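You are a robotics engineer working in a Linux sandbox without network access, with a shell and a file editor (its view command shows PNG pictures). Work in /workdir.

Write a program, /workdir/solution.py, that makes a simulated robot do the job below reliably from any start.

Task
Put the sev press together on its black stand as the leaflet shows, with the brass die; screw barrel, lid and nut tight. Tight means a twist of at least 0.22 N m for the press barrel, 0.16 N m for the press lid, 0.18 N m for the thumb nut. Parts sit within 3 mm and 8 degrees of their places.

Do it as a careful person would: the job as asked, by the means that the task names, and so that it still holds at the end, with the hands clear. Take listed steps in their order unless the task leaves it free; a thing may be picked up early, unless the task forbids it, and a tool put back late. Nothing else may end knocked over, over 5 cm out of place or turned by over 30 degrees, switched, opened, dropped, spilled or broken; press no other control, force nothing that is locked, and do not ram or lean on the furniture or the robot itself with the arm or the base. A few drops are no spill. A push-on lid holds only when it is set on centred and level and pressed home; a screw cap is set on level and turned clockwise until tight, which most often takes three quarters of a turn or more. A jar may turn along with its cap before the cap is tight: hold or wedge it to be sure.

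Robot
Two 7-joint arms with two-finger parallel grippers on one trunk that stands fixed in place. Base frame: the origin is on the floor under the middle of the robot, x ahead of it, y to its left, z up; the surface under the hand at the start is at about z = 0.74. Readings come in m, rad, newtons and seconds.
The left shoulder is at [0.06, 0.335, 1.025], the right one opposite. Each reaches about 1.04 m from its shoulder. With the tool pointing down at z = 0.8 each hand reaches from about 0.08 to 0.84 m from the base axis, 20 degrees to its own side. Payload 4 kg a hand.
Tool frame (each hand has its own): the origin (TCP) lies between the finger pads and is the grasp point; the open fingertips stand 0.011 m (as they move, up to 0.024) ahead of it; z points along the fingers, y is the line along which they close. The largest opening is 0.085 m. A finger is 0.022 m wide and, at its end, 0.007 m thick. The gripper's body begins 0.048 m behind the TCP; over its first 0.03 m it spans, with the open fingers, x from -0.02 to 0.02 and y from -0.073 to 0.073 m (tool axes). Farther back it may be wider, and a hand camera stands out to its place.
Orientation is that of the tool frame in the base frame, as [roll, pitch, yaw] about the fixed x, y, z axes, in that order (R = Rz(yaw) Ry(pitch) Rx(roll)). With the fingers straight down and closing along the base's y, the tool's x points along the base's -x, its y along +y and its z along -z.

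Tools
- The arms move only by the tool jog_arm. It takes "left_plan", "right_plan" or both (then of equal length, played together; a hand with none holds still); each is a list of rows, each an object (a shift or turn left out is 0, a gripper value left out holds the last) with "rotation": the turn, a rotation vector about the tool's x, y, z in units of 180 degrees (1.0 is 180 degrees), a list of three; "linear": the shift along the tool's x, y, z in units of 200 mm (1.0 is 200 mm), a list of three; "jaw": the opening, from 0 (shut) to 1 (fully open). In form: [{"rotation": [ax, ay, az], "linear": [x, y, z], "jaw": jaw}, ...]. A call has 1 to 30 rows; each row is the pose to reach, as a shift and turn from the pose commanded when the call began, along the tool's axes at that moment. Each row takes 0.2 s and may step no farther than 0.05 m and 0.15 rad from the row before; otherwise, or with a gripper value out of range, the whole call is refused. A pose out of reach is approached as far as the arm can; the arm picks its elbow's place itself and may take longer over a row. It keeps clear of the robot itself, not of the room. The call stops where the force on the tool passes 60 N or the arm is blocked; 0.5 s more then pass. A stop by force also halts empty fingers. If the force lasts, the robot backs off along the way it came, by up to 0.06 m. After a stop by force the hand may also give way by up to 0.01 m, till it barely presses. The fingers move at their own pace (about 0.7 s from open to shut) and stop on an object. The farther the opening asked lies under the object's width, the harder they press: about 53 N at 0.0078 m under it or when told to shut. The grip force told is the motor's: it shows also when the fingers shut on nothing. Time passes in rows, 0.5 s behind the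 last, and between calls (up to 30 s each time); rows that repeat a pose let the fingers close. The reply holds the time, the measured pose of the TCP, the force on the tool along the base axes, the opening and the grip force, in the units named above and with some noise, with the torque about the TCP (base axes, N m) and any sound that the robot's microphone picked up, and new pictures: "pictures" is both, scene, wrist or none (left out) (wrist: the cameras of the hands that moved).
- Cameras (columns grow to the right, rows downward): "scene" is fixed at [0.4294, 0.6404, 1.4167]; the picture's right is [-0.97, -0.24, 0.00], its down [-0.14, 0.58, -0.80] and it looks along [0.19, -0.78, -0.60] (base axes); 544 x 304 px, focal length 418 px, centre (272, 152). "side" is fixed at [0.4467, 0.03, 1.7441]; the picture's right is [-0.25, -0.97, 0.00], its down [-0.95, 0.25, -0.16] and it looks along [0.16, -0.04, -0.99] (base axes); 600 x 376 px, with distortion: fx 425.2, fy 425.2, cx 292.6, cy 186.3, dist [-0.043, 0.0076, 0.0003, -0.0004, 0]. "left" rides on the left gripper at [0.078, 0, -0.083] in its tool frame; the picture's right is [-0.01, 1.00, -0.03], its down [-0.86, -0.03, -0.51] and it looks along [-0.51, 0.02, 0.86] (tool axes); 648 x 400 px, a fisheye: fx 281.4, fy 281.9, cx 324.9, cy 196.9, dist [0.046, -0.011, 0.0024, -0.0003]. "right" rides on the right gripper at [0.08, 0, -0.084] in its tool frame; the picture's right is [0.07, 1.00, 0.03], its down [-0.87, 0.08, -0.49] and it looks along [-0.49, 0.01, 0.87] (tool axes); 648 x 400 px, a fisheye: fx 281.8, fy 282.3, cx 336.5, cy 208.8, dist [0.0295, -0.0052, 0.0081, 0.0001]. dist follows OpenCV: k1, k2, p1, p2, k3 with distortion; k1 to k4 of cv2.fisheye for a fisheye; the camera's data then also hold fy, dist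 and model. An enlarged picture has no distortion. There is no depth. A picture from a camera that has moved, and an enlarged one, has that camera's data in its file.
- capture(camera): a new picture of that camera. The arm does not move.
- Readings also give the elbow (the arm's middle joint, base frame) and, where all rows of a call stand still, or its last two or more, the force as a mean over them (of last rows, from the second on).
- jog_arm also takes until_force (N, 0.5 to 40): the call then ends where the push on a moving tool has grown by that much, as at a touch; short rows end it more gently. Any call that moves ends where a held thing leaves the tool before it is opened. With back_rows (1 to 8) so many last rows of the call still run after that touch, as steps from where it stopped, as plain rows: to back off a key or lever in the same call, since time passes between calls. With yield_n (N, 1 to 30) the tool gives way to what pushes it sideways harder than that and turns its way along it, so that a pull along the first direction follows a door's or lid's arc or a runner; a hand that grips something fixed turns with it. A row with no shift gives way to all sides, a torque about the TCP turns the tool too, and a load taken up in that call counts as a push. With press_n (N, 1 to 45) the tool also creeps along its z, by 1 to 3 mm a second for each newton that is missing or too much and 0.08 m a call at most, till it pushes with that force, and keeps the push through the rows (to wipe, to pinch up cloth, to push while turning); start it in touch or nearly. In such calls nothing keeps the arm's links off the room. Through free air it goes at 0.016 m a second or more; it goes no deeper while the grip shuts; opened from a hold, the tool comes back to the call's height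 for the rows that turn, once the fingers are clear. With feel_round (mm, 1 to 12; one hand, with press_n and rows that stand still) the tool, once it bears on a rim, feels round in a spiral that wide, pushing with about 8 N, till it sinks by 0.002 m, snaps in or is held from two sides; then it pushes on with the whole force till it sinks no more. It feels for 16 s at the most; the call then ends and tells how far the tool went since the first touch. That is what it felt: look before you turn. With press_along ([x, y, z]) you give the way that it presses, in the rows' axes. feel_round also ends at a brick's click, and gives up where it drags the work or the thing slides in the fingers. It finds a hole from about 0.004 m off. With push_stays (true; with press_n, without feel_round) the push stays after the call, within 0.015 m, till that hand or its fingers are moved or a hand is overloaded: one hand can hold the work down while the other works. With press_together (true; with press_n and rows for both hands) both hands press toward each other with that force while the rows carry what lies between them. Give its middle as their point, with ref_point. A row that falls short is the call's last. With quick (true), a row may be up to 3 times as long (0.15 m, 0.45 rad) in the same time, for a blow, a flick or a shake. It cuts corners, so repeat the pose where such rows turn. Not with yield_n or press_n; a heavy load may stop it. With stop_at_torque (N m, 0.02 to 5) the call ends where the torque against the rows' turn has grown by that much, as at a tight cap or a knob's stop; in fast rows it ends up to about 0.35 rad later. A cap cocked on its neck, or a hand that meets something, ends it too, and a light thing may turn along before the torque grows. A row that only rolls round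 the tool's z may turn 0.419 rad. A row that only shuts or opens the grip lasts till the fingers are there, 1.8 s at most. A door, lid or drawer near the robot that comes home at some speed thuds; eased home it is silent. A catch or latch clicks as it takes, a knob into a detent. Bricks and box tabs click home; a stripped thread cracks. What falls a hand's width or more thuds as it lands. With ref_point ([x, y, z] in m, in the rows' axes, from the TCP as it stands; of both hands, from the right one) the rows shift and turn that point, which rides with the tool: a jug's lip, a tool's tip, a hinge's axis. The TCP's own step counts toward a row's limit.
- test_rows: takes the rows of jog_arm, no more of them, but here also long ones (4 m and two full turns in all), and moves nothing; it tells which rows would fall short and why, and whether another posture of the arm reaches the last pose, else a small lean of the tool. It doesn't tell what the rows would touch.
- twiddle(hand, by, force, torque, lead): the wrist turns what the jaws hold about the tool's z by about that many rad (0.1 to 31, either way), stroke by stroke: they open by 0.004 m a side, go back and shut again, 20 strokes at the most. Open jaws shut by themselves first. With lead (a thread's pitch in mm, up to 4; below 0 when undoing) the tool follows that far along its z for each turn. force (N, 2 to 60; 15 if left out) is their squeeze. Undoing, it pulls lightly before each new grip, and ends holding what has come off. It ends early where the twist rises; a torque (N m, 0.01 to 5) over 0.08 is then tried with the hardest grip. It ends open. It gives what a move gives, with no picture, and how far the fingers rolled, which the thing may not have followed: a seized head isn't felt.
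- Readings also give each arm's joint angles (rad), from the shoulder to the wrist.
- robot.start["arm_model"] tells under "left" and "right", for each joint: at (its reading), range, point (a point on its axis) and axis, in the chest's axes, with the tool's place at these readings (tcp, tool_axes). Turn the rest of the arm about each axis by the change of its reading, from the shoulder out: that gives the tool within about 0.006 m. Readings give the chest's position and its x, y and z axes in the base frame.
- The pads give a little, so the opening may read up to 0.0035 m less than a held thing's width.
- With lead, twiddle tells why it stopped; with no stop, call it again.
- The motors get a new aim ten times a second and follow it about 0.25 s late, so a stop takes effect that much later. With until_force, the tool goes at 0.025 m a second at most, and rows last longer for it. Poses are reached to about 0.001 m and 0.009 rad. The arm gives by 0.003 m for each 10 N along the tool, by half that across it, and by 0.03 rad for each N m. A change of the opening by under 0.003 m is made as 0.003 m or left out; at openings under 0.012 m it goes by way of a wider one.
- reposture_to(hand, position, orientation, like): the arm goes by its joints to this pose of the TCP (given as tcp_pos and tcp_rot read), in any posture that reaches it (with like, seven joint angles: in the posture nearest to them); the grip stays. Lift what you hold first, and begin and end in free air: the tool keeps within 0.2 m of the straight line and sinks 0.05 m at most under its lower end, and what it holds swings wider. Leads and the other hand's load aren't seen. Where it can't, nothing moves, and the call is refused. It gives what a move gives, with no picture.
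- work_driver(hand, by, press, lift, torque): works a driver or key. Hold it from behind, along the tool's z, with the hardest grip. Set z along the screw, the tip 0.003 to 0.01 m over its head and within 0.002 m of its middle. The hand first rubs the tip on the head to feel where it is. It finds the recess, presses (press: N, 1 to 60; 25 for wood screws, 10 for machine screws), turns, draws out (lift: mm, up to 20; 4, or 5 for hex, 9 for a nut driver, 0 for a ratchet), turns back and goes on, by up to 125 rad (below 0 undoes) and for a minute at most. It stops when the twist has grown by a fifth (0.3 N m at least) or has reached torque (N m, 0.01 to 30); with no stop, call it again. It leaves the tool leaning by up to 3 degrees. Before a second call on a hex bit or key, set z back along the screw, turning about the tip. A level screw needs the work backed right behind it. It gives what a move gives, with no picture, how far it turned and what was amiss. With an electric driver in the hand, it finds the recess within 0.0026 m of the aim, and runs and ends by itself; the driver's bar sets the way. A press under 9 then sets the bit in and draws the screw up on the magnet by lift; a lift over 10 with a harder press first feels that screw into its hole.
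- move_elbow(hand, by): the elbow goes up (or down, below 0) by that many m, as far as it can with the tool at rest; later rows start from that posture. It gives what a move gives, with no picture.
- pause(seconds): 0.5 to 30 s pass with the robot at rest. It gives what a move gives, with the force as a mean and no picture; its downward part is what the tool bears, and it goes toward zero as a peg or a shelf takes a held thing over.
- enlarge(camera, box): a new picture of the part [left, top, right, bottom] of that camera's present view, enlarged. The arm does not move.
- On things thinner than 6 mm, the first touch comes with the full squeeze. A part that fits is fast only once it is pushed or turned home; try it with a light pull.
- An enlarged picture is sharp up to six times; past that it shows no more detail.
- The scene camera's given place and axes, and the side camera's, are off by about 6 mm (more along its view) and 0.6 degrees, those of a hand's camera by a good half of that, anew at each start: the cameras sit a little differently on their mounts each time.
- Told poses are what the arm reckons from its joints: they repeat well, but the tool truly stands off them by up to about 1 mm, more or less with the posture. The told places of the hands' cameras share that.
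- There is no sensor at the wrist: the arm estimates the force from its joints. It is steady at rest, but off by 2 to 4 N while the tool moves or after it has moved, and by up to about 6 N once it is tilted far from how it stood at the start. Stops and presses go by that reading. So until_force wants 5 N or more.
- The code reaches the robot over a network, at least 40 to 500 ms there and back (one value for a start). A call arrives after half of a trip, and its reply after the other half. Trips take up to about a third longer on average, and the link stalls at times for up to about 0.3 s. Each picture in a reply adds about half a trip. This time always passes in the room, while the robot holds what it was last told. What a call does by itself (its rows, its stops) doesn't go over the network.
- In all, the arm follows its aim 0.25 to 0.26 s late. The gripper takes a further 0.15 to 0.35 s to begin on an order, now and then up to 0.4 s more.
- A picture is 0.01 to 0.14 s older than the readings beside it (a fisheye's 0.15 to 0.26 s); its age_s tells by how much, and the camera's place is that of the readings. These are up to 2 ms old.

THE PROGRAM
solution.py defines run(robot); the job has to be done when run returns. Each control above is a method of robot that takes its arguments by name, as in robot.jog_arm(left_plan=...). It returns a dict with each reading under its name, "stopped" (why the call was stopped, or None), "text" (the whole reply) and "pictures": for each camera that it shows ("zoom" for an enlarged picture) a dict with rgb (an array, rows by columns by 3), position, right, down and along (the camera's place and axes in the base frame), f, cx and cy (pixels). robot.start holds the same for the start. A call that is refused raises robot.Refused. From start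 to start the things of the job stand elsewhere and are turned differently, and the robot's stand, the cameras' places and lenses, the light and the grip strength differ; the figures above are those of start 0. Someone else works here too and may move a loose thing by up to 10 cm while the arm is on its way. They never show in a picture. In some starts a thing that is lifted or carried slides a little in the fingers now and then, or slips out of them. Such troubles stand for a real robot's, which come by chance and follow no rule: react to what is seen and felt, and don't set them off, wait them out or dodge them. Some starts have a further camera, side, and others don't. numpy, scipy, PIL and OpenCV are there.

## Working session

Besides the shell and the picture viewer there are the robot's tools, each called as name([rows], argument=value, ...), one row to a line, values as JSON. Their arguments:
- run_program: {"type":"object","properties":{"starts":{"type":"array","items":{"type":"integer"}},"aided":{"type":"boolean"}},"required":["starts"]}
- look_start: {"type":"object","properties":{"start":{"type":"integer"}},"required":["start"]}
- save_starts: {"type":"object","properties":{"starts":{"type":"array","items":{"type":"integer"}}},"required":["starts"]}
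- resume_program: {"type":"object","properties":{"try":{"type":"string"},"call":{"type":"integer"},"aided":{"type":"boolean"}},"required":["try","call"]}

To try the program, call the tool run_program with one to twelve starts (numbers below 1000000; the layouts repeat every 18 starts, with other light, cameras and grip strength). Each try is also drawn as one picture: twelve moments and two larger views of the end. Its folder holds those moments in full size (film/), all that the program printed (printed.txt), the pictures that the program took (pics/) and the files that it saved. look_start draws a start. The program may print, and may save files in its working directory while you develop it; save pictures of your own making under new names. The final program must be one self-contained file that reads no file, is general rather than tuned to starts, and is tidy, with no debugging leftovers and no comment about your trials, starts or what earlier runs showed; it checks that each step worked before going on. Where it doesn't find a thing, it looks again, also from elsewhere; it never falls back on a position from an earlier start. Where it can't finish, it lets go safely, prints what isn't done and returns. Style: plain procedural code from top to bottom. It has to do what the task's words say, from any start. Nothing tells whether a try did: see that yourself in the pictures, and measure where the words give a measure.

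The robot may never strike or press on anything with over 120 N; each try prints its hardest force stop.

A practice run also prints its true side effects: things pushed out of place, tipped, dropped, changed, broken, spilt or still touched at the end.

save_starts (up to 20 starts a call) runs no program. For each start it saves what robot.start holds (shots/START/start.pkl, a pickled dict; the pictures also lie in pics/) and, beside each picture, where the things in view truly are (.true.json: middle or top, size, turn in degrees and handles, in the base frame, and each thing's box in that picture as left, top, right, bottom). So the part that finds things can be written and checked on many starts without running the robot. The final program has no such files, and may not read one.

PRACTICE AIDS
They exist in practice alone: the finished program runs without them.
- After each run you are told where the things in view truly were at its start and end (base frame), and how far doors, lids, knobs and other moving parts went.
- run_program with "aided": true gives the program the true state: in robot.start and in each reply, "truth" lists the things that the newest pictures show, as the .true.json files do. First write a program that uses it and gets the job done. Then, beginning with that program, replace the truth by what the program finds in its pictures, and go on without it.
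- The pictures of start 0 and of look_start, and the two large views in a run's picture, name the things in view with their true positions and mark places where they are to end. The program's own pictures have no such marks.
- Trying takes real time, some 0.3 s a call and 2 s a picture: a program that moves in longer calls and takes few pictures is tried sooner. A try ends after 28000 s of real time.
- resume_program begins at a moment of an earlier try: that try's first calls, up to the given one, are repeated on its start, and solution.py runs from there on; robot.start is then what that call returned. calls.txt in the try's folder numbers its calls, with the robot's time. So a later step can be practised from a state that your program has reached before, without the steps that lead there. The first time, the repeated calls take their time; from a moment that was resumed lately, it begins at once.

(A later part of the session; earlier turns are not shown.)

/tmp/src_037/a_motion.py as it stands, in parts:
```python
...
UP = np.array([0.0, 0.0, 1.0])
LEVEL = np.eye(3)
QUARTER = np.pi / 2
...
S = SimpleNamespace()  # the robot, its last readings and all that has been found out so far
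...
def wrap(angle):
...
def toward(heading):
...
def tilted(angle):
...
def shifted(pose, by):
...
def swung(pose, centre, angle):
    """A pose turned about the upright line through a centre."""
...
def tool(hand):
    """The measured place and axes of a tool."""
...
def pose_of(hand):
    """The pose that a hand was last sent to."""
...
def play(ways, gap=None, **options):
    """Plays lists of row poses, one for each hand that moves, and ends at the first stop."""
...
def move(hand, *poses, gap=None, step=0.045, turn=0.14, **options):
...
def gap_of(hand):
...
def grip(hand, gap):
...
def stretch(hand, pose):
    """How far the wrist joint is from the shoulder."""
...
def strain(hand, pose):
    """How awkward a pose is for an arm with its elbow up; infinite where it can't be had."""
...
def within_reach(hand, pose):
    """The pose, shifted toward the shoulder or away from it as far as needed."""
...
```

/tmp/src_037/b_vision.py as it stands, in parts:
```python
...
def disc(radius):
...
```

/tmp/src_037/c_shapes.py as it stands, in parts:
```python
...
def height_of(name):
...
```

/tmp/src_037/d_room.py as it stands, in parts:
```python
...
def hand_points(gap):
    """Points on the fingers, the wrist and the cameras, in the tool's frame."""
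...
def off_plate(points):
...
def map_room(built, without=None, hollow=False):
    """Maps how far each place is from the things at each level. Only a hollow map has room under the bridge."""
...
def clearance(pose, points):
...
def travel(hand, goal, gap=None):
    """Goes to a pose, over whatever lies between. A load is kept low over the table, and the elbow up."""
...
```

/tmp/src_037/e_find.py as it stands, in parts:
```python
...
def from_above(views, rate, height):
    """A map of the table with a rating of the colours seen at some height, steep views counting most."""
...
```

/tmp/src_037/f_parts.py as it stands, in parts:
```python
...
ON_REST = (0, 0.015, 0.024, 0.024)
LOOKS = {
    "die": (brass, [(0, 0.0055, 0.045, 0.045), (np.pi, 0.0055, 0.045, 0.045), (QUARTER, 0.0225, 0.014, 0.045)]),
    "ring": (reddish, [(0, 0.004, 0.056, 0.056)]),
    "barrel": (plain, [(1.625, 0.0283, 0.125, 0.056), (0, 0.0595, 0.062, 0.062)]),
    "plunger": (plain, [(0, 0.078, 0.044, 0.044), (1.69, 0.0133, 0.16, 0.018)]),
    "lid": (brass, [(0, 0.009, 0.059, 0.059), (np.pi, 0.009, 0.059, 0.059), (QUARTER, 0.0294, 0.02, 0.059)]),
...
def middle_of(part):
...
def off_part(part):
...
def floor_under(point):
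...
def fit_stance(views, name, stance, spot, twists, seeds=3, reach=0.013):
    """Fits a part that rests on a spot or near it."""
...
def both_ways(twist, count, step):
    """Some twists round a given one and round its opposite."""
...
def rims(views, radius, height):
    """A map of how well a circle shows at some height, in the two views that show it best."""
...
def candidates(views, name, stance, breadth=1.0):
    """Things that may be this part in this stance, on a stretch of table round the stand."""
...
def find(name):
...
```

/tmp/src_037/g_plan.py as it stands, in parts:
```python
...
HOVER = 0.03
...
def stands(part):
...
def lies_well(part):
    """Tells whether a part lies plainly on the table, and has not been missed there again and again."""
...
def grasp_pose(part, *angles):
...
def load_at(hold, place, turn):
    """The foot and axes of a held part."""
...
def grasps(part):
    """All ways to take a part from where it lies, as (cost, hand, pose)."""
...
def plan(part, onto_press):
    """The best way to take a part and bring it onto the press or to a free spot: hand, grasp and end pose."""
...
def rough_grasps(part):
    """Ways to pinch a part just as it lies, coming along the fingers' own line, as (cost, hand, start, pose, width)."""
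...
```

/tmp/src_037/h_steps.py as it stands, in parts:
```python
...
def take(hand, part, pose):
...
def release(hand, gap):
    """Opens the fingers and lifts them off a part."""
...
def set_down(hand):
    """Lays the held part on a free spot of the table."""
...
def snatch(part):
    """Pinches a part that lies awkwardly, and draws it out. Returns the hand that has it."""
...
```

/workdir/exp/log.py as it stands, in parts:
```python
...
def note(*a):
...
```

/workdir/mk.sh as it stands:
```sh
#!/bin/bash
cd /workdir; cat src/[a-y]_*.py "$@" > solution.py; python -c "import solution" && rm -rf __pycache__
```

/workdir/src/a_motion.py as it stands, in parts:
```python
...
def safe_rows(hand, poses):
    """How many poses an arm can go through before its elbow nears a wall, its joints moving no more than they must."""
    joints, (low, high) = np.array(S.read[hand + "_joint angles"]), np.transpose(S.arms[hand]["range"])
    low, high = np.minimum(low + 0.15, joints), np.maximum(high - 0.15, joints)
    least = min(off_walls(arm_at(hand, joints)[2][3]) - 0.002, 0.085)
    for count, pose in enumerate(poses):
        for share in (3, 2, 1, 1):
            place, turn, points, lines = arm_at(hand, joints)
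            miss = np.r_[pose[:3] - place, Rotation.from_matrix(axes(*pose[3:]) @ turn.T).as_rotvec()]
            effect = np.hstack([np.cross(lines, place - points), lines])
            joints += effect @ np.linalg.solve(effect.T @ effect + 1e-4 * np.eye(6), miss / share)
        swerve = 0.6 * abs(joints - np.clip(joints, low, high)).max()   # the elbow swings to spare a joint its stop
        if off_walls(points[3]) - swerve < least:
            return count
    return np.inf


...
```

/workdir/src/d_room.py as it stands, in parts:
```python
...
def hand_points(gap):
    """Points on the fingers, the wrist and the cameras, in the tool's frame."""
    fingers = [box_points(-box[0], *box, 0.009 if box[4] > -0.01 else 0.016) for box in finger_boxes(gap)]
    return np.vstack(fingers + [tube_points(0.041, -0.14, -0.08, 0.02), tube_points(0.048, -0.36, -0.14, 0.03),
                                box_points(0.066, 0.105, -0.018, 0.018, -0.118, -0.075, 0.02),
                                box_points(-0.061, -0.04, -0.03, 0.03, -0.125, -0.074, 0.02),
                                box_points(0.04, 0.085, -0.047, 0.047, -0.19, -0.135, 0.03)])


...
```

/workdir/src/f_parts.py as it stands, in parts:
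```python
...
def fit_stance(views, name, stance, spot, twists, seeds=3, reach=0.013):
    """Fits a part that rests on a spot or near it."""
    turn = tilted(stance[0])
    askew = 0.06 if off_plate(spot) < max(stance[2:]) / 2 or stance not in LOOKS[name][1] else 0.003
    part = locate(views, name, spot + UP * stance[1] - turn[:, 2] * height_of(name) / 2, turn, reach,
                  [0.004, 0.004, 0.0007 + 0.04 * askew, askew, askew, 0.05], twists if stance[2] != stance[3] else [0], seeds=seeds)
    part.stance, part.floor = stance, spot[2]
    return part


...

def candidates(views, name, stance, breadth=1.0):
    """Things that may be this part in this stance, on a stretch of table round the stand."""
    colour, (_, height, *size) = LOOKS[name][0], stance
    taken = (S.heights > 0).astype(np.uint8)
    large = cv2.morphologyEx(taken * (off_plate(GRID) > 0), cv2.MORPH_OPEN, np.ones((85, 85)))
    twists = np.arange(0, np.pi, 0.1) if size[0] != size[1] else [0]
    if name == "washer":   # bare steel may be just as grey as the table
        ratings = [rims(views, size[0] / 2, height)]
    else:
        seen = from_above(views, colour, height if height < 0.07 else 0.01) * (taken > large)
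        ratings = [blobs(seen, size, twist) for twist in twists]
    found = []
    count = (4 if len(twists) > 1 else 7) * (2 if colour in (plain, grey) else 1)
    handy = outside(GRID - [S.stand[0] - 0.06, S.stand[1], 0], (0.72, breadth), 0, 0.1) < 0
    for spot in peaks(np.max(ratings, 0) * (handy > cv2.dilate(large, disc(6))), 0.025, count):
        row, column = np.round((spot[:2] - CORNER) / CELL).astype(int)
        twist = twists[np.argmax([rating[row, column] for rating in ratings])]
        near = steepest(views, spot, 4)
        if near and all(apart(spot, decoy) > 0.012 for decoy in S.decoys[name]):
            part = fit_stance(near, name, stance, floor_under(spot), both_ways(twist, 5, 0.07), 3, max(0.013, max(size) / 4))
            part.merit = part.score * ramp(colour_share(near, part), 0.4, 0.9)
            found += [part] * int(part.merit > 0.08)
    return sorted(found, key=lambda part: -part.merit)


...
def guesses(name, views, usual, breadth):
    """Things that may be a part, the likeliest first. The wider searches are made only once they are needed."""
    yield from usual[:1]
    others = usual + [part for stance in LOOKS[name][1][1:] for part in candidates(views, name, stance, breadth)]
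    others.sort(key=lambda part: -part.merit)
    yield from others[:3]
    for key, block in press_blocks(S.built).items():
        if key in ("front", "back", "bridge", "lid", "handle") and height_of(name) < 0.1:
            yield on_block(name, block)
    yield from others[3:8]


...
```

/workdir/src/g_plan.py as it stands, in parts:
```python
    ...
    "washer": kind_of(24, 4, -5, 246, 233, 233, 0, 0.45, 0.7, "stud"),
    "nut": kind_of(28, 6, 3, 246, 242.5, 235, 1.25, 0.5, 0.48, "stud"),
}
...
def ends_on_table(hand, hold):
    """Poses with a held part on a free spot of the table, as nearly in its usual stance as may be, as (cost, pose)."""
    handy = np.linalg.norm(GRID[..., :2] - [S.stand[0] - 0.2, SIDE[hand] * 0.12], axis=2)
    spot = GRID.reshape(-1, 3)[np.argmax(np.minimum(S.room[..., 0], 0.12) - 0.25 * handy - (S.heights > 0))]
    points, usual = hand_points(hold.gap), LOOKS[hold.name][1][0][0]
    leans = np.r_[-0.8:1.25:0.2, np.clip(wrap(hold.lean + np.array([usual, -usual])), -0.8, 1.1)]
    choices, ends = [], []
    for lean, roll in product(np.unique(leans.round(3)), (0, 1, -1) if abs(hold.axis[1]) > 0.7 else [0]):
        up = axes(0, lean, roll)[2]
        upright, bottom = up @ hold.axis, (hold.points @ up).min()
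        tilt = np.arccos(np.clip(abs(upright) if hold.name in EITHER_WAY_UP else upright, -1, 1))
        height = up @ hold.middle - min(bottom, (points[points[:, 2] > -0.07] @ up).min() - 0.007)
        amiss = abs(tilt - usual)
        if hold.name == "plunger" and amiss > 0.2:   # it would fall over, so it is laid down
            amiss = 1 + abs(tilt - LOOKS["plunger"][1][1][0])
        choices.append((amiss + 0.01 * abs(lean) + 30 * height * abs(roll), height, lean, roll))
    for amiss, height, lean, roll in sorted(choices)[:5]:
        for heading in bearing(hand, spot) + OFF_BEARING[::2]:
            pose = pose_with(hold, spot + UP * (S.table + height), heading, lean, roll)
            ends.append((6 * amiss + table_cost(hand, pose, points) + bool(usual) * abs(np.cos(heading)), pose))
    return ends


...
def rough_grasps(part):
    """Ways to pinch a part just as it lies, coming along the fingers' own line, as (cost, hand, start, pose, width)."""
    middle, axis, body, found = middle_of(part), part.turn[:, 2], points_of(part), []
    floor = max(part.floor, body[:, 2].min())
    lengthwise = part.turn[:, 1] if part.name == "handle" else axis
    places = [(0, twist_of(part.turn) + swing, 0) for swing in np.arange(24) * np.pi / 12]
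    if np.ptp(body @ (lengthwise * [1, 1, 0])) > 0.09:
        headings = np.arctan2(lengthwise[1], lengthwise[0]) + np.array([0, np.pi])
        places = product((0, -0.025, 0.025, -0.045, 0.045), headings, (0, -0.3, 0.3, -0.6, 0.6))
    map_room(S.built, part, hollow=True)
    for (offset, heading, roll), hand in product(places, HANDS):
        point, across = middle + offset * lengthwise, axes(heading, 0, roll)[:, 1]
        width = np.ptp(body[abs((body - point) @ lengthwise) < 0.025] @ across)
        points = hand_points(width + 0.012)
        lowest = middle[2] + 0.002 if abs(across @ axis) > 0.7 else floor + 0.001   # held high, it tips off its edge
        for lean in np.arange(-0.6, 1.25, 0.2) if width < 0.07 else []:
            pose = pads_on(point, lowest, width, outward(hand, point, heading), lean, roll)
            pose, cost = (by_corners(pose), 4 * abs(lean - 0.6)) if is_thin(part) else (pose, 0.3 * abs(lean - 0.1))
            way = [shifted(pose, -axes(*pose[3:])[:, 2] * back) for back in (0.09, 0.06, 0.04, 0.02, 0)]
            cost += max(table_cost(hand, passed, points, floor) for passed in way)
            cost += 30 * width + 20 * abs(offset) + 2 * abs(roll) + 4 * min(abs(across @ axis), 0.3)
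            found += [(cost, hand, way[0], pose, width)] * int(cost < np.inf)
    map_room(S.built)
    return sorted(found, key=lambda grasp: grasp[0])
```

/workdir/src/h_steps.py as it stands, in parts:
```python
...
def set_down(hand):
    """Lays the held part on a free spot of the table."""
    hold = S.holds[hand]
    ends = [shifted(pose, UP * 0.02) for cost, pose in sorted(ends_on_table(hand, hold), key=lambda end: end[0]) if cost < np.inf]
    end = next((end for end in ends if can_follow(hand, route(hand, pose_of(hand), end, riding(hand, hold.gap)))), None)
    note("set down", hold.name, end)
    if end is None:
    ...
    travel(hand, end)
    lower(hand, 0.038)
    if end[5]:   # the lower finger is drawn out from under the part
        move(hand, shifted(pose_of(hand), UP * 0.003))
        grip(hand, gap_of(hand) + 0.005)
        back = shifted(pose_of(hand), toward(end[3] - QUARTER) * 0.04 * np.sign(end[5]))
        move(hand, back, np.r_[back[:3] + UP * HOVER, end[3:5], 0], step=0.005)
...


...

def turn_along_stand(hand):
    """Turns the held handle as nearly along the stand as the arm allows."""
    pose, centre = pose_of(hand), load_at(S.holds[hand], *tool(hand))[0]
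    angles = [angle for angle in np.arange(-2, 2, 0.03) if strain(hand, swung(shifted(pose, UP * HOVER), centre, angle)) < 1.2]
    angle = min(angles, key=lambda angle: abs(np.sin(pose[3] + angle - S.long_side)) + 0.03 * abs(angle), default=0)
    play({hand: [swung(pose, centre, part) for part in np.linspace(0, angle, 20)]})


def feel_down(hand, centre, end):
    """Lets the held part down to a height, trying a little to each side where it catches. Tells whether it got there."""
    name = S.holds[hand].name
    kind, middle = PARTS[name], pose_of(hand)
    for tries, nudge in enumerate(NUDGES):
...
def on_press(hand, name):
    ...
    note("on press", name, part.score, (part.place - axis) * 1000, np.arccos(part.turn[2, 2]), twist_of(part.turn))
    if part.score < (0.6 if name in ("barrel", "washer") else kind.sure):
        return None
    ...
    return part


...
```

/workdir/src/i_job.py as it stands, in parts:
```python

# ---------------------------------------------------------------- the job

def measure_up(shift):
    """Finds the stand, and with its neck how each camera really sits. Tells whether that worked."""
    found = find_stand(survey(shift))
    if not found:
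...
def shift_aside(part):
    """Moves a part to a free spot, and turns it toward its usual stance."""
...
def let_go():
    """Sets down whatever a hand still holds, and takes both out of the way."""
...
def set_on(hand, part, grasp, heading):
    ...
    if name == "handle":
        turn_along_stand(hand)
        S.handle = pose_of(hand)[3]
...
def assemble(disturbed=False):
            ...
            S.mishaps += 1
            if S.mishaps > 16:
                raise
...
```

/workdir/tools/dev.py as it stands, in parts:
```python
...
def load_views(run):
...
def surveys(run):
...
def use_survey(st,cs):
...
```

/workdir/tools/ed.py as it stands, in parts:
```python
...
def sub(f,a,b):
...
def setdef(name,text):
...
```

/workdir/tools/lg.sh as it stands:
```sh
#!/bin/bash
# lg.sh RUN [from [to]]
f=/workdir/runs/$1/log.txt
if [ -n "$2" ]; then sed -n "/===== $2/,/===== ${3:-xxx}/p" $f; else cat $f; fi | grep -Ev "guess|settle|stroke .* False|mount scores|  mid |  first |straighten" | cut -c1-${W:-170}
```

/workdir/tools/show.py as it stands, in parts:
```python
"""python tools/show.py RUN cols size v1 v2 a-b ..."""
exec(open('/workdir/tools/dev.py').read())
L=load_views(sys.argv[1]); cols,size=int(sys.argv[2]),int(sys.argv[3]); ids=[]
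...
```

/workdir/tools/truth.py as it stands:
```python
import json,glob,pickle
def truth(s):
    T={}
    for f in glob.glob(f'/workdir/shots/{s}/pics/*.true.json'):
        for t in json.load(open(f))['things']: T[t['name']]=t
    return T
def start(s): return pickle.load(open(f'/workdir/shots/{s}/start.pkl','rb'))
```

```bash
cd /workdir && W=140 tools/lg.sh 037_start114 lid buffer | grep -E "true|plan|set down|snatch|TROUBLE" | sed -n 3,44p; echo;  W=140 tools/lg.sh 037_start115 handle washer | grep -E "true|plan|set down|snatch|TROUBLE|inspect|gap| at " | sed -n 3,60p
```

```text
c598 v209 t1243    true lid [0.553, 0.088, 0.744] 1 66
c601 v209 t1249 TROUBLE deliberate drop lid
c730 v263 t1535 plan lid False right 10.66 [0.6 -0.47 0.76 1.55 -0.7 0] [0.46 -0.15 0.77 -1.59 1.1 0] 0.004
c744 v265 t1554 set down lid [0.46 -0.15 0.79 -1.59 1.1 0]
c764 v275 t1601 plan lid False right 9.379 [0.46 -0.21 0.76 1.51 -0.7 0] [0.44 -0.14 0.77 2.51 1.1 0] 0.018
c775 v277 t1614 set down lid [0.44 -0.14 0.79 2.51 1.1 0]
c793 v287 t1654 plan lid False right 9.525 [0.4 -0.11 0.76 1.59 -0.7 0] [0.39 -0.02 0.77 -1.27 1.1 0] 0.0493
c805 v289 t1667 set down lid [0.39 -0.02 0.79 -1.27 1.1 0]
c823 v299 t1709 plan lid False right 9.346 [0.41 -0.07 0.75 -1.37 1 0] [0.4753 -0.241 0.7679 -0.5558 -0.8 0] 0.0385
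c836 v301 t1725 set down lid [0.4752 -0.2408 0.788 -0.5558 -0.8 0]
c854 v311 t1759 plan lid False right 9.369 [0.43 -0.21 0.76 1.52 -0.7 0] [0.43 -0.12 0.77 -1.51 1.1 0] 0.0285
c865 v313 t1773 set down lid [0.43 -0.12 0.79 -1.51 1.1 0]
c871 v313 t1787 TROUBLE the lid won't lie so that it can be set on
c894 v325 t1829 plan lid False right 9.987 [0.44 -0.18 0.76 1.38 -0.7 0] [0.42 -0.12 0.77 2.57 1 0] 0.0359
c904 v327 t1840 set down lid [0.42 -0.12 0.79 2.57 1 0]
c923 v337 t1880 plan lid False right 9.976 [0.37 -0.09 0.76 1.66 -0.7 0] [0.47 -0.22 0.77 -1.75 1 0] 0.0355
c938 v339 t1897 set down lid [0.46 -0.22 0.79 -1.35 0.8 0]
c962 v351 t1952 plan lid False right 1.27 [0.47 -0.23 0.77 -1.35 -0.6 0] [0.44 -0.14 0.76 2.47 0.97 0] 0.026
c977 v353 t1968 set down lid [0.44 -0.13 0.78 -1.53 0.97 0]
c995 v363 t2004 plan lid True right 0.9536 [0.44 -0.14 0.76 1.88 0.5 0] [0.6994 0.0529 1.035 0.5445 0.5001 0] 0.0421

c967 v302 t1980 plan handle True left 1.959 [0.547 0.1474 0.7699 -0.0263 0.3 0] [0.6387 0.0004 1.046 0.2821 0.2995 0] 0.0298
c978 v304 t1993    true handle [0.55, 0.148, 0.751] 0 178
c981 v304 t1999 TROUBLE deliberate drop handle
c989 v305 t2015    true handle [0.427, -0.116, 0.753] 90 -164
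c1005 v316 t2050 inspect handle [0.2206 0.1553] 0 [0.6678 0.4742 0.7501] -1.316 0.5144
c1012 v318 t2061 inspect handle [0.5781 0.9546] 1.571 [0.4278 -0.1154 0.7519] -1.285 1
c1012 v318 t2061 snatch handle right 3.278 [0.4278 -0.1154 0.7774 0.2857 0 0] 0.018 0.051
c1016 v318 t2072   at [0.7834 0.3728 0.0225] False
c1017 v318 t2073   gap 0.018 88.9
c1019 v318 t2078 set down handle [0.4045 0.0404 0.7995 0.3891 -0 -1]
c1037 v327 t2118    true handle [0.415, 0.011, 0.753] 90 -158
c1041 v328 t2122 inspect handle [0.4847 0.9631] 1.571 [0.4151 0.0114 0.753] 1.956 0.5445
c1041 v328 t2122 snatch handle left 3.287 [0.4628 0.0307 0.7806 0.3851 -0.6 0] 0.018 0.0193
c1046 v328 t2134   at [-0.3234 -0.1364 0.2907] False
c1047 v328 t2135   gap 0.018 88.2
c1049 v328 t2139 test left hand would fall short: row 7, 8, 9, 10 (row 7: joint 6 at its end (1 is at the shoulder); short by 0.007 m and 0.
c1050 v328 t2139 set down handle [0.4643 0.2059 0.8033 0.3654 -0.4 -1]
c1070 v337 t2183    true handle [0.437, 0.154, 0.753] 90 -150
c1073 v338 t2186 inspect handle [0.1992 0.135] 0 [0.5731 0.43 0.7506] 2.088 0.4496
c1079 v340 t2196 inspect handle [0.5 0.9677] 1.571 [0.4379 0.1544 0.7529] -1.048 0.6512
c1079 v340 t2196 snatch handle left 3.324 [0.4417 0.1567 0.7809 0.5229 -0.4 0] 0.018 0.0448
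c1084 v340 t2207   at [0.1593 -0.0655 0.4254] False
c1085 v340 t2208   gap 0.018 89
c1088 v340 t2213 set down handle [0.4458 -0.0125 0.8004 -1.087 -0.2 1]
c1107 v349 t2255    true handle [0.48, 0.001, 0.753] 90 108
c1110 v350 t2258 inspect handle [0.6008 0.9571] 1.571 [0.4804 0.0011 0.7512] -2.829 0.8517
c1110 v350 t2258 snatch handle left 2.146 [0.48 0 0.78 -1.26 0 0] 0.018 0.0412
c1114 v350 t2268   at [0.2309 -0.2495 0.0977] False
c1115 v350 t2270   gap 0.018 89.1
c1117 v350 t2274 set down handle [0.422 0.1577 0.7995 -0.3983 -0 1]
c1136 v359 t2314    true handle [0.428, 0.171, 0.751] 0 158
c1139 v360 t2317 inspect handle [0.8947 0.9549] 0 [0.4292 0.1708 0.7507] -1.998 0.6666
c1139 v360 t2317 snatch handle left 2.648 [0.452 0.1605 0.7661 -0.4273 0 0] 0.022 0.02
c1143 v360 t2327   at [0.3477 -0.388 -0.5944] False
c1144 v360 t2329   gap 0.022 88.6
c1146 v360 t2333 set down handle [0.4408 -0.003 0.7911 -0.7216 -0.002 0]
c1152 v360 t2344 TROUBLE the handle won't lie so that it can be set on
c1161 v361 t2364    true handle [0.423, 0.014, 0.751] 0 139
c1176 v372 t2395 inspect handle [0.9298 0.9096] 0 [0.4217 0.0124 0.7506] 0.8475 0.5833
c1176 v372 t2395 plan handle True right 2.511 [0.43 0.01 0.77 2.42 0.6 0] [0.6373 0.006 1.046 -0.6758 0.6008 0] 0.0277
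c1199 v376 t2424    true handle [0.423, 0.014, 0.751] 0 138
c1204 v377 t2434    true handle [0.594, 0.009, 1.027] 0 -39
c1207 v379 t2435    true handle [0.643, 0.002, 1.027] 0 -39
c1215 v379 t2451 TROUBLE the right elbow would come too near a wall
c1216 v379 t2451 test right hand would fall short: row 5, 6, 7, 8, 9, 10, 11, 12, 13, 14, 15, 16, 17 (row 5: joint 7 at its end (1 is at the
c1217 v379 t2451 set down handle [0.4415 -0.1167 0.7935 -1.094 0.6 0]
c1232 v380 t2491    true handle [0.444, -0.122, 0.751] 0 -63
c1247 v391 t2523 inspect handle [0.9572 0.7991] 0 [0.4444 -0.121 0.75] 0.4753 1
c1247 v391 t2523 plan handle True left 1.22 [0.4429 -0.1181 0.7691 -1.095 0.3 0] [0.6387 0.0004 1.046 0.2821 0.2991 0] 0.0312
c1270 v396 t2556    true handle [0.596, 0.015, 1.028] 0 16
c1273 v398 t2558    true handle [0.643, 0.001, 1.028] 0 16
c1292 v399 t2588    true handle [0.642, 0.001, 0.966] 0 -88
```

```bash
cd /workdir && python tools/mv.py 037_start115 right 1016:1027; python tools/mv.py 037_start115 left 1114:1125; grep " mount " runs/037_start115/log.txt | grep -v scores; for s in 110 111 112 113 114 116 117 118 119; do echo -n "$s: "; sed -n '/DROP handle/,/===== washer/p' runs/037_start$s/log.txt | grep -E "true handle .*, 0\.7|snatch|set down|TROUBLE|gap" | awk '/true/{if($9!=p)printf "tilt%s ",$9; p=$9} /snatch/{printf "sn "} /set down/{printf "sd(%s) ",$12} /gap/{printf "g%s ",$5} /TROUBLE/{printf "T "}'; echo; done
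```

```text
1016 jog r18 [0.4286, -0.115, 0.7774] [ 0.288 -0.    -0.001] 0.0296 0.1 [-0.6, 0.1, -0.1]
1017 jog r1 [0.4285, -0.115, 0.7776] [ 0.288 -0.     0.002] 0.018 88.9 [-1.0, 0.0, 0.4]
1018 jog r19 [0.4283, -0.1152, 0.8676] [ 0.288  0.002 -0.001] 0.018 88.0 [-1.2, -0.2, -1.1]
1021 jog r14 [0.4045, 0.0405, 0.7992] [ 0.389 -0.    -1.   ] 0.018 88.9 [-3.1, -1.4, 0.2]
1022 jog r19 [0.405, 0.0416, 0.7687] [ 0.389 -0.    -1.   ] 0.018 89.1 [-2.9, -2.0, 1.4]
1023 jog r1 [0.4043, 0.0407, 0.7713] [ 0.389 -0.    -0.999] 0.018 88.8 [-3.1, -1.3, -0.7]
1024 jog r1 [0.4045, 0.0406, 0.7712] [ 0.389 -0.    -1.   ] 0.0228 0.1 [-3.6, -0.9, -0.9]
1025 jog r19 [0.3891, 0.0771, 0.8003] [0.391 0.002 0.002] 0.0228 0.5 [-0.3, -0.5, 0.6]
1026 jog r1 [0.389, 0.077, 0.8004] [0.391 0.002 0.002] 0.03 0.2 [-0.2, -0.6, 0.5]
1114 jog l18 [0.4806, 0.0009, 0.7768] [-1.26  -0.    -0.002] 0.03 0.1 [-0.4, 1.3, -2.5]
1115 jog l1 [0.4807, 0.0007, 0.7772] [-1.26  -0.    -0.002] 0.018 89.1 [-0.7, 1.1, -0.8]
1116 jog l19 [0.4805, 0.0007, 0.8667] [-1.26   0.002 -0.002] 0.018 88.5 [0.6, 1.1, -2.4]
1119 jog l18 [0.422, 0.1571, 0.7987] [-0.395  0.009  0.999] 0.018 89.1 [-0.2, 1.9, 1.3]
1120 jog l19 [0.4219, 0.1571, 0.7682] [-0.4   -0.     1.006] 0.018 88.0 [-0.9, 2.5, 0.4]
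1121 jog l1 [0.4223, 0.157, 0.7711] [-0.403 -0.004  0.997] 0.018 88.9 [-1.1, 1.8, 0.0]
1122 jog l1 [0.4223, 0.1569, 0.7706] [-0.403 -0.004  0.997] 0.0228 0.0 [-0.5, 0.4, -0.6]
1123 jog l19 [0.4062, 0.1197, 0.8011] [-0.401  0.007 -0.006] 0.0228 0.2 [0.2, 2.4, -2.0]
1124 jog l1 [0.4066, 0.1205, 0.8013] [-0.402  0.005 -0.006] 0.03 0.0 [-0.4, 2.6, -2.5]
c29 v15 t60 mount left [-0.51 3.05 0.53 0.17 -3.63 -3.09] [0.6419 0.0013 0.8205]
c46 v21 t86 mount right [-0.51 2.39 9.96 3.71 -8.24 5.59] [0.6423 0.002 0.8208]
110: T 
111: T 
112: T tilt90 sn g0.0181 sd(1]) sn g0.0052 T sn g0.0181 sd(1]) tilt0 
113: T tilt90 sn g0.0044 T sn g0.0184 sd(1]) sn g0.0184 sd(-1]) sn g0.018 sd(1]) tilt180 
114: T sd(0]) 
116: 
117: T tilt90 sn g0.018 sd(1]) tilt180 T sd() 
118: T 
119: T tilt23 tilt0 sd(0]) T 
```

```bash
cd /workdir && for s in 112 113; do grep -B9 -A6 "TROUBLE the fingers missed" runs/037_start$s/log.txt | grep -vE "guess|straighten" | cut -c1-150; done; grep -A12 "DROP ring" runs/037_start114/log.txt | grep true; sed -n '/DROP ring/,/LOST/p' runs/037_start114/log.txt | grep -E "inspect|leaning" | head -8 | cut -c1-130; sed -n '/DROP ring/,/===== barrel/p' runs/037_start115/log.txt | grep -E "true|inspect|leaning|last look|TROU|snatch" | head -24 | cut -c1-130
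```

```text
c690 v222 t1454   gap 0.0181 93.4
c692 v222 t1459 set down handle [0.4156 -0.1501 0.7925 0.5287 -0.2 1]
c710 v231 t1503    true handle [0.437, -0.099, 0.745] 90 24
c712 v231 t1506 SHORT [0.27 1.67 -1.82] 0.0079
c714 v232 t1507 inspect handle [0.5149 0.9533] 1.571 [0.4371 -0.0997 0.7455] 1.99 0.9387
c714 v232 t1507 snatch handle right 3.246 [0.4357 -0.0966 0.778 0.4188 0 -0.3] 0.0237 0.0536
c718 v232 t1517   at [0.3569 0.0028 0.3096] False
c719 v232 t1519   gap 0.0052 0.1
c720 v232 t1523 TROUBLE the fingers missed the handle
c725 v232 t1536 ===== handle real 2084 cpu 303
c728 v233 t1541    true handle [0.441, -0.108, 0.745] 90 24
c731 v234 t1543 on press handle 0.2232 [-0.96 -0.52 214.6] 0.0054 2.259
c640 v197 t1437 ===== handle real 1931 cpu 240
c644 v198 t1444    true handle [0.679, -0.109, 0.746] 90 -14
c647 v199 t1448 on press handle 0.2576 [-1.71 1.47 214.2] 0.016 1.078
c659 v209 t1483 inspect handle [0.5614 0.9087] 1.571 [0.6794 -0.1085 0.7461] 1.314 0.979
c659 v209 t1483 snatch handle right 3.509 [0.6808 -0.1123 0.7802 -0.2564 -0.2 0.3] 0.0238 0.0163
c664 v209 t1495   at [-0.7945 0.3959 -0.5407] False
c665 v209 t1497   gap 0.0044 0
c666 v209 t1502 TROUBLE the fingers missed the handle
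c671 v209 t1515 ===== handle real 2001 cpu 252
c674 v210 t1521    true handle [0.682, -0.098, 0.746] 90 -11
c677 v211 t1524 on press handle 0.2184 [-1.27 -0.64 218] 0.0182 2.115
c182 v74 t399    true ring [0.561, 0.094, 0.756] 180 -147
c229 v89 t488 inspect ring [0.1655] 0 [0.6749 0.0071 0.7458] 0.0004 0
c229 v89 t488 leaning 0.2302 0.4342 1.19 [0.6769 -0.0023 0.7696]
c247 v93 t514 inspect ring [0.1163] 0 [0.7017 0.0999 0.7464] -0.0002 0
c247 v93 t514 leaning 0.2893 0.0543 0.9867 [0.6798 0.1007 0.7679]
c259 v97 t528 inspect ring [0.0978] 0 [0.7001 0.0568 0.8097] 0 0
c259 v97 t528 leaning 0.0141 0.7259 0.1 [0.6999 0.0553 0.8143]
c280 v109 t585 inspect ring [0.1702] 0 [0.6754 0.007 0.747] -0 0
c280 v109 t585 leaning 0.2293 0.4459 1.195 [0.6792 -0.0025 0.769]
c181 v74 t383 TROUBLE deliberate drop ring
c190 v75 t401    true ring [0.596, 0.067, 0.751] 168 -96
c228 v88 t479 inspect ring [0.846] 0 [0.5966 0.067 0.7517] -0.0008 0.9443
c228 v88 t479 snatch ring left 2.531 [0.5955 0.0681 0.7722 -0.7862 0.2 0] 0.0531 0.0471
c251 v97 t547    true ring [0.602, 0.075, 0.751] 168 -92
c254 v98 t550 inspect ring [0.8102] 0 [0.6026 0.0755 0.746] 0.0003 0.8669
c264 v101 t561 last look ring 0.3624 [-4.04 0.6 0.03]
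c264 v101 t561 TROUBLE the ring is no longer where it was
c316 v115 t661 inspect ring [0.8154] 0 [0.6027 0.0755 0.7457] 0.0002 0.8619
c328 v118 t677 last look ring 0.2214 [-3.76 -2.77 0.01]
c328 v118 t677 TROUBLE the ring is no longer where it was
c381 v132 t780 inspect ring [0.8338] 0 [0.6022 0.0751 0.7461] 0.0002 0.8786
c381 v132 t780 snatch ring right 3.18 [0.6 0.08 0.76 2.09 -0.2 0] 0.0534 0.0336
c390 v132 t799 TROUBLE a part has slipped out of the fingers
c398 v133 t817    true ring [0.592, 0.079, 0.75] 170 -89
c442 v146 t898 inspect ring [0.8356] 0 [0.5919 0.0796 0.7478] -0.0003 0.9209
c454 v149 t912 last look ring 0.5666 [-0.03 -4.41 -0.03]
c458 v150 t917    true ring [0.592, 0.075, 0.751] 170 -97
c461 v151 t921    true ring [0.61, 0.039, 0.868] 171 179
c464 v153 t923    true ring [0.64, 0.002, 0.868] 171 179
```

```bash
cd /workdir && sed -n '/DROP nut/,$p' runs/037_start119/log.txt | grep -E "inspect|leaning|last look|TROU|snatch|gap|first|on press|load" | head -40 | cut -c1-130; grep -E " handle 0" runs/037_start119/log.txt | head -3; grep -h "inspect nut" runs/03[5-7]*/log.txt | awk '{gsub(/[][]/,""); m=($6>$7?$6:$7); printf "%d%s\n",m*100,($6>$7?"":"e")}' | sort -n | tr '\n' ' '
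```

```text
c883 v289 t1748 TROUBLE deliberate drop nut
c894 v291 t1767 on press nut 0.3524 [-0.21 -0.05 237.6] 0.0311 0.0002
c913 v303 t1806 inspect nut [0 0] 0 [0.6919 0.0399 0.7529] 0.0001 0.0716
c913 v303 t1806 leaning 0 0.7739 0.5409 [0.6862 0.0385 0.7613]
c928 v307 t1833 inspect nut [0 0] 1.571 [0.7313 0.1345 0.7602] 0.1408 0.0358
c928 v307 t1833 leaning 0 0.9333 0.7715 [0.7247 0.1225 0.7624]
c943 v311 t1853 inspect nut [0 0] 1.571 [0.6778 0.1426 0.8221] 1.642 0.0013
c943 v311 t1853 leaning 0 1.006 1.425 [0.6781 0.1543 0.8268]
c955 v315 t1866 inspect nut [0.2076 0.5222] 1.571 [0.6662 0.0785 0.9483] 1.133 0.8553
c955 v315 t1866 TROUBLE there is no way to take the nut
c966 v317 t1888 on press nut 0.2694 [0.82 0.37 234.4] 0.0269 -0.0001
c984 v329 t1925 inspect nut [0 0] 1.571 [0.6911 0.0396 0.7608] 1.641 0.1372
c984 v329 t1925 leaning 0 0.9425 0.7978 [0.69 0.0385 0.7619]
c999 v333 t1952 inspect nut [0 0] 0 [0.7266 0.1029 0.7535] -0.0003 0.0075
c999 v333 t1952 leaning 0 1.028 0.7576 [0.7261 0.1141 0.7615]
c1014 v337 t1973 inspect nut [0 0] 1.571 [0.6778 0.1428 0.8223] -1.521 0.0026
c1014 v337 t1973 leaning 0 0.544 0.9604 [0.6779 0.1306 0.8274]
c1026 v341 t1988 inspect nut [0.2192 0.3219] 1.571 [0.6669 0.0783 0.9476] 1.128 0.9551
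c1026 v341 t1988 leaning 0.2987 -0.072 1.196 [0.657 0.0848 0.9519]
c1038 v345 t2003 inspect nut [0 0] 1.571 [0.7113 0.0268 0.9864] 1.67 0.0432
c1038 v345 t2003 leaning 0 1.006 1.202 [0.7198 0.0444 0.9893]
c1057 v357 t2044 inspect nut [0 0] 0 [0.6914 0.0396 0.7532] 0.0001 0.1041
c1057 v357 t2044 leaning 0 0.9014 0.9923 [0.6893 0.0362 0.7631]
c1072 v361 t2071 inspect nut [0 0] 0 [0.7289 0.0949 0.7521] -0 0.0122
c1072 v361 t2071 leaning 0 0.8031 0.9736 [0.7278 0.0983 0.7635]
c1086 v365 t2090 inspect nut [0 0] 1.571 [0.6787 0.1429 0.823] -1.522 0.002
c1086 v365 t2090 leaning 0 0.6648 0.5528 [0.6763 0.1348 0.8235]
c1098 v369 t2103 inspect nut [0.2174 0.2307] 0 [0.6763 0.1096 0.9405] -0.0008 1
c1098 v369 t2103 leaning 0.4275 -2.277 1.399 [0.6643 0.114 0.9504]
c1110 v373 t2119 inspect nut [0.0077 0.0924] 1.571 [0.6999 0.0811 0.9855] -1.337 0.4415
c1110 v373 t2119 leaning 0.3072 -0.0411 1.446 [0.7054 0.0946 0.9901]
c1123 v383 t2147 inspect nut [0.2731 0.3063] 1.571 [0.6444 0.7054 0.7526] -1.509 0.638
c1123 v383 t2147 leaning 0.3807 11.62 1.215 [0.6516 0.7155 0.7541]
c1131 v385 t2158 inspect nut [0.3208 0.4025] 1.571 [0.588 0.713 0.7533] -3.024 0.9789
c1131 v385 t2158 leaning 0.3462 0.4574 1.412 [0.6045 0.7029 0.7551]
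c1137 v387 t2165 inspect nut [0.5295 0.1955] 0 [0.6835 0.6735 0.7445] -0 0.5121
c1147 v389 t2176 on press washer 0.7517 [-0.1 -0.09 232.6] 0.0513 -0.0009
c1151 v390 t2185 last look nut 0.5716 [-1.125 -0.6107 -0.058]
c1156 v391 t2190   first 0.6059 [-1.87 0.25 4.49] 0.0033 0.026 16.4
c1162 v394 t2199 load nut 0.5591 0.5985 0.026 17.3
c634 v205 t1317 guess handle 0 [0.7166 -0.1297 0.7477] 0.8391
c646 v208 t1335 last look handle 0.9217 [0.1059 0.2218 -0.192]
c668 v211 t1368 on press handle 0.2087 [-0.19 -0.79 247] 0.0159 0.0911
0e 0e 0e 0e 0e 0e 0e 0e 0e 0e 0e 0e 0e 0e 0e 0e 0e 0e 0e 6e 9e 9e 16e 23e 24e 30e 30e 32e 40e 44e 52 52e 62e 65 66 70 71 72 73 74 74 75 75 75 76 76 77 77 77 77 77 78 78 79 79 79 79 80 80 81 81 81 81 82 82 83 84 
```

```bash
cd /workdir && grep -h "on press nut" runs/03[5-7]*/log.txt | grep -v "^c[1-3][0-9][0-9][0-9] v[4-9]" | awk '{printf "%d\n",$7*100}' | sort -n | tr '\n' ' '; cat > /tmp/t37.py <<'E'
exec(open('/workdir/tools/dev.py').read())
def can_follow(*a): return True
def park(h,afresh=False): pass
run,v,name='036_start115'.replace('036','037'),360,'handle'
L=load_views(run)
i,st,cs,tr=[s for s in surveys(run) if s[0]<=v][-1]; vs=use_survey(st,cs)
p=candidates(vs,name,LOOKS[name][1][0])[0]; print(middle_of(p),lies_well(p)); map_room(S.built,p)
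G=grasps(p); print(len(G))
for g in G[:12]: print(round(g[0],2),g[1],g[2])
pts=hand_points(.032)
for lean in (0,.2,.4): q=grasp_pose(p,-.427,lean); print(q,stretch('left',q),strain('left',shifted(q,UP*HOVER)),clearance(q,pts))
E
python /tmp/t37.py; grep -A3 "^c1139 v360 t2317 inspect" runs/037_start115/log.txt | cut -c1-150; grep -B6 "^c1139 v360 t2317 inspect" runs/037_start115/log.txt | cut -c1-150
```

```text
26 26 29 30 35 37 37 39 58 59 59 60 61 62 63 65 65 65 66 66 66 67 67 67 67 68 69 69 69 70 70 70 71 71 72 72 73 74 74 76 76 78 80 [0.43 0.17 0.75] True
0
[ 0.43  0.17  0.77 -0.43  0.    0.  ] 0.4100640784501766 0.07489829556631829 0.0
[ 0.43  0.17  0.77 -0.43  0.2   0.  ] 0.346200396885058 1.3652082228050975 0.0
[ 0.43  0.17  0.77 -0.43  0.4   0.  ] 0.28318325738963174 inf 0.0
c1139 v360 t2317 inspect handle [0.8947 0.9549] 0 [0.4292 0.1708 0.7507] -1.998 0.6666
c1139 v360 t2317 snatch handle left 2.648 [0.452 0.1605 0.7661 -0.4273 0 0] 0.022 0.02
c1143 v360 t2327   at [0.3477 -0.388 -0.5944] False
c1144 v360 t2329   gap 0.022 88.6
c1114 v350 t2268   at [0.2309 -0.2495 0.0977] False
c1115 v350 t2270   gap 0.018 89.1
c1117 v350 t2274 set down handle [0.422 0.1577 0.7995 -0.3983 -0 1]
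c1131 v358 t2306 guess handle 0 [0.4295 0.1708 0.7509] 0.8248
c1134 v358 t2313 SHORT [0.25 2.47 -0.27] 0.0074
c1136 v359 t2314    true handle [0.428, 0.171, 0.751] 0 158
c1139 v360 t2317 inspect handle [0.8947 0.9549] 0 [0.4292 0.1708 0.7507] -1.998 0.6666
```

```bash
cd /workdir && cat >> /tmp/t37.py <<'E'
im=cv2.applyColorMap((np.sqrt(np.clip(S.heights/.25,0,1))*255).astype('u1'),cv2.COLORMAP_JET)
im[abs(off_part(p)-.016)<.001]=255
cv2.imwrite('/tmp/o.png',cv2.resize(im[60:330,280:600][::-1,::-1],None,fx=2.5,fy=2.5,interpolation=0))
E
python /tmp/t37.py >/dev/null
```

```text
(no output)
```

View /tmp/o.png

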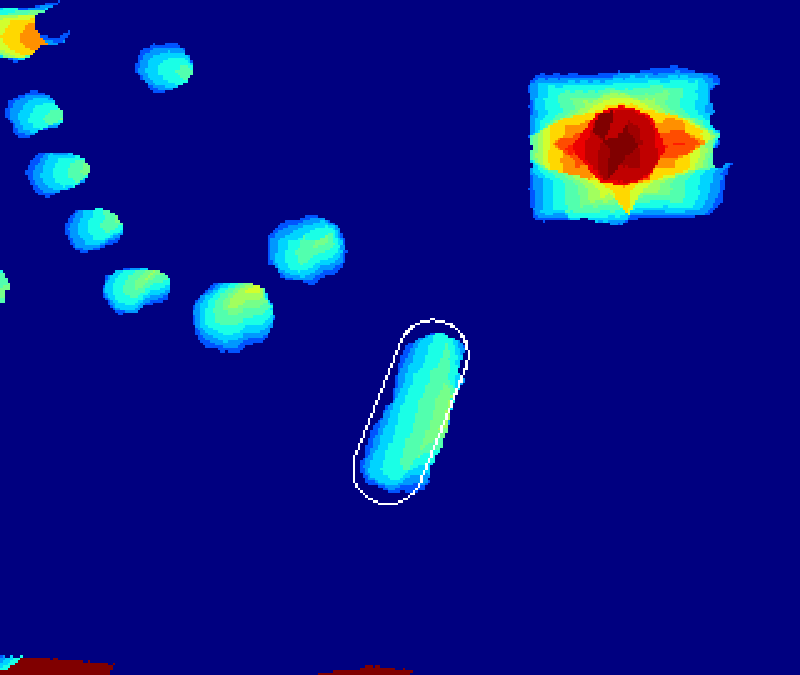

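```bash
cd /workdir && cat > /tmp/e4.py <<'E'
exec(open('/workdir/tools/ed.py').read())
sub('d','''else 0.016)
''','''else 0.016)
        solid = cv2.morphologyEx((heights > 0).astype(np.uint8), cv2.MORPH_OPEN, disc(3))
        heights *= solid | (off_part(without) > 0.035)   # slivers beside it are its own shadow
''')
sub('a','swerve = 0.6 * abs(joints - np.clip(joints, low, high)).max()   # the elbow swings to spare a joint its stop',
 'swerve = min(0.6 * abs(joints - np.clip(joints, low, high)).max(), 0.11)   # to spare a joint its stop')
sub('g','1.25, 0.5, 0.48, "stud")','1.25, 0.5, 0.57, "stud")')
sub('h','(0.6 if name in ("barrel", "washer") else kind.sure)','{"barrel": 0.6, "washer": 0.6, "nut": 0.48}.get(name, kind.sure)')
sub('h','''        move(hand, shifted(pose_of(hand), UP * 0.003))
        grip(hand, gap_of(hand) + 0.005)
        back = shifted(pose_of(hand), toward(end[3] - QUARTER) * 0.04 * np.sign(end[5]))''','''        grip(hand, gap_of(hand) + 0.004)
        back = shifted(pose_of(hand), toward(end[3] - QUARTER) * 0.04 * np.sign(end[5]) + UP * 0.003)''')
setdef('turn_along_stand','''
def turn_along_stand(hand):
    """Turns the held handle as nearly along the stand as the arm allows."""
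    pose, centre = pose_of(hand), load_at(S.holds[hand], *tool(hand))[0]
    angles = wrap(2 * (S.long_side - pose[3])) / 2 + np.arange(-20, 21) * np.pi / 18
    for angle in sorted(angles[abs(angles) < 2], key=lambda angle: abs(np.sin(pose[3] + angle - S.long_side)) + 0.03 * abs(angle)):
        way = [swung(pose, centre, part) for part in np.linspace(0, angle, 20)]
        lifted = shifted(way[-1], UP * HOVER)
        if strain(hand, lifted) < 1.2 and can_follow(hand, way + [lifted]):
            play({hand: way})
            return
''')
sub('g','''    points, usual = hand_points(hold.gap), LOOKS[hold.name][1][0][0]
    leans = np.r_[-0.8:1.25:0.2, np.clip(wrap(hold.lean + np.array([usual, -usual])), -0.8, 1.1)]''','''    points, usual, on_side = hand_points(hold.gap), LOOKS[hold.name][1][0][0], LOOKS[hold.name][1][-1][0]
    leans = np.r_[-0.8:1.25:0.2, np.clip(wrap(hold.lean + np.array([usual, -usual, on_side, -on_side])), -0.8, 1.1)]''')
sub('g','''        if hold.name == "plunger" and amiss > 0.2:   # it would fall over, so it is laid down
            amiss = 1 + abs(tilt - LOOKS["plunger"][1][1][0])''','''        if amiss > {"plunger": 0.2, "lid": 0.9}.get(hold.name, np.pi):   # it would topple, so it is laid on its side first
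            amiss = 1 + abs(tilt - on_side)''')
sub('g','''        lowest = middle[2] + 0.002 if abs(across @ axis) > 0.7 else floor + 0.001   # held high, it tips off its edge
''','''        by_faces = abs(across @ axis) > 0.7
        lowest = middle[2] + 0.001 if by_faces and not roll else floor + 0.001   # held high, it can be tipped off its edge
''')
sub('g','+ 2 * abs(roll) + 4 * min(','+ (8 if part.name == "handle" else 2) * abs(roll) + 4 * min(')
# parts lying on other parts
sub('f','''def candidates(views, name, stance, breadth=1.0):
    """Things that may be this part in this stance, on a stretch of table round the stand."""''','''def candidates(views, name, stance, breadth=1.0, rise=0.0):
    """Things that may be this part in this stance, on a stretch of table round the stand or on a low thing there."""''')
sub('f','rims(views, size[0] / 2, height)','rims(views, size[0] / 2, rise + height)')
sub('f','from_above(views, colour, height if height < 0.07 else 0.01)','from_above(views, colour, rise + (height if height < 0.07 else 0.01))')
sub('f','''            part = fit_stance(near, name, stance, floor_under(spot), both_ways(twist, 5, 0.07), 3, max(0.013, max(size) / 4))''',
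'''            part = fit_stance(near, name, stance, floor_under(spot) + UP * rise, both_ways(twist, 5, 0.07),
                              reach=max(0.013, max(size) / 4))''')
sub('f','''    askew = 0.06 if off_plate(spot) < max(stance[2:]) / 2 or stance not in LOOKS[name][1] else 0.003''',
'''    askew = 0.06 if off_plate(spot) < max(stance[2:]) / 2 or spot[2] > S.table or stance not in LOOKS[name][1] else 0.003''')
sub('f','''    yield from others[:3]
''','''    yield from others[:3]
    flat = next(stance for stance in LOOKS[name][1] if stance != ON_REST)
    raised = [part for rise in (0.011, 0.018) for part in candidates(views, name, flat, breadth, rise)]
    yield from sorted(raised, key=lambda part: -part.merit)[:2]
''')
sub('i','if S.mishaps > 16:','if S.mishaps > 16 or S.read["t"] > PATIENCE:')
sub('i','''# ---------------------------------------------------------------- the job
''','''# ---------------------------------------------------------------- the job

PATIENCE = 4500   # seconds, after which a mishap ends the work

''')
E
python /tmp/e4.py; python /tmp/t37.py | head -5; cat > /tmp/t38.py <<'E'
exec(open('/workdir/tools/dev.py').read())
run,v,name='037_start114',88,'ring'
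i,st,cs,tr=[s for s in surveys(run) if s[0]<=v][-1]; vs=use_survey(st,cs)
for r in (0,.011,.018): print(r,[(middle_of(p).round(3).tolist(),round(p.merit,2)) for p in candidates(vs,name,LOOKS[name][1][0],1,r)[:3]])
p=candidates(vs,name,LOOKS[name][1][0],1,.018)[0]; G=rough_grasps(p); print(len(G),G[:1])
E
python /tmp/t38.py
```

```text
[0.43 0.17 0.75] True
44
0.16 left [ 0.43  0.17  0.77 -0.38 -0.1   0.  ]
0.16 left [ 0.43  0.17  0.77 -0.38 -0.2   0.  ]
0.17 left [ 0.43  0.17  0.77 -0.38 -0.3   0.  ]
0 [([0.543, 0.316, 0.738], np.float64(0.32))]
0.011 [([0.561, 0.093, 0.75], np.float64(0.83)), ([0.542, 0.314, 0.749], np.float64(0.15))]
0.018 [([0.562, 0.093, 0.754], np.float64(0.86))]
260 [(np.float64(1.8851283720507328), 'left', array([ 0.56,  0.09,  0.86, -0.52,  0.  ,  0.  ]), array([ 0.56,  0.09,  0.77, -0.52,  0.  ,  0.  ]), np.float64(0.052883088581083426))]
```

```bash
cd /workdir && cat >> exp/log.py <<'E'
_call2=call
def call(name,**k):
    if time.time()-_T0>globals().get('_LIMIT',8000): raise RuntimeError('dev time limit')
    return _call2(name,**k)
E
cat > exp/tip.py <<'E'

_LIMIT=2000
def upset(name):
    part=find(name)
    if name=='handle':
        hand=snatch(part); h=S.holds[hand]; h.axis=np.array([0,1.,0]); set_down(hand)
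    else:
        part.place=part.place+UP*height_of(name); part.turn=part.turn@tilted(np.pi); part.stance=LOOKS[name][1][1]
        part.name='lid'; way=plan(part,False); part.place=part.place-UP*height_of(name); part.turn=LEVEL
        take(way[0],part,way[1]); hand=way[0]
        end=way[2].copy(); end[4]=1.1 if way[1][4]<0 else -.8; end[2]+=.012
        travel(hand,end); release(hand,.075); move(hand,within_reach(hand,shifted(pose_of(hand),UP*.15)))
def assemble():
    for name in ('handle','handle','lid','handle'):
        try:
            note('UPSET',name); upset(name)
            for _ in range(4):
                part=find(name); note('NOW',name,part.stance[0],_TRUTH.get(name,{}).get('tilt'))
                if stands(part): break
                shift_aside(part)
        except (Trouble,S.robot.Refused) as e: note('TROUBLE',e); let_go()
def take_stock(): pass
E
./mk.sh exp/log.py exp/tip.py
```

```text
(no output)
```

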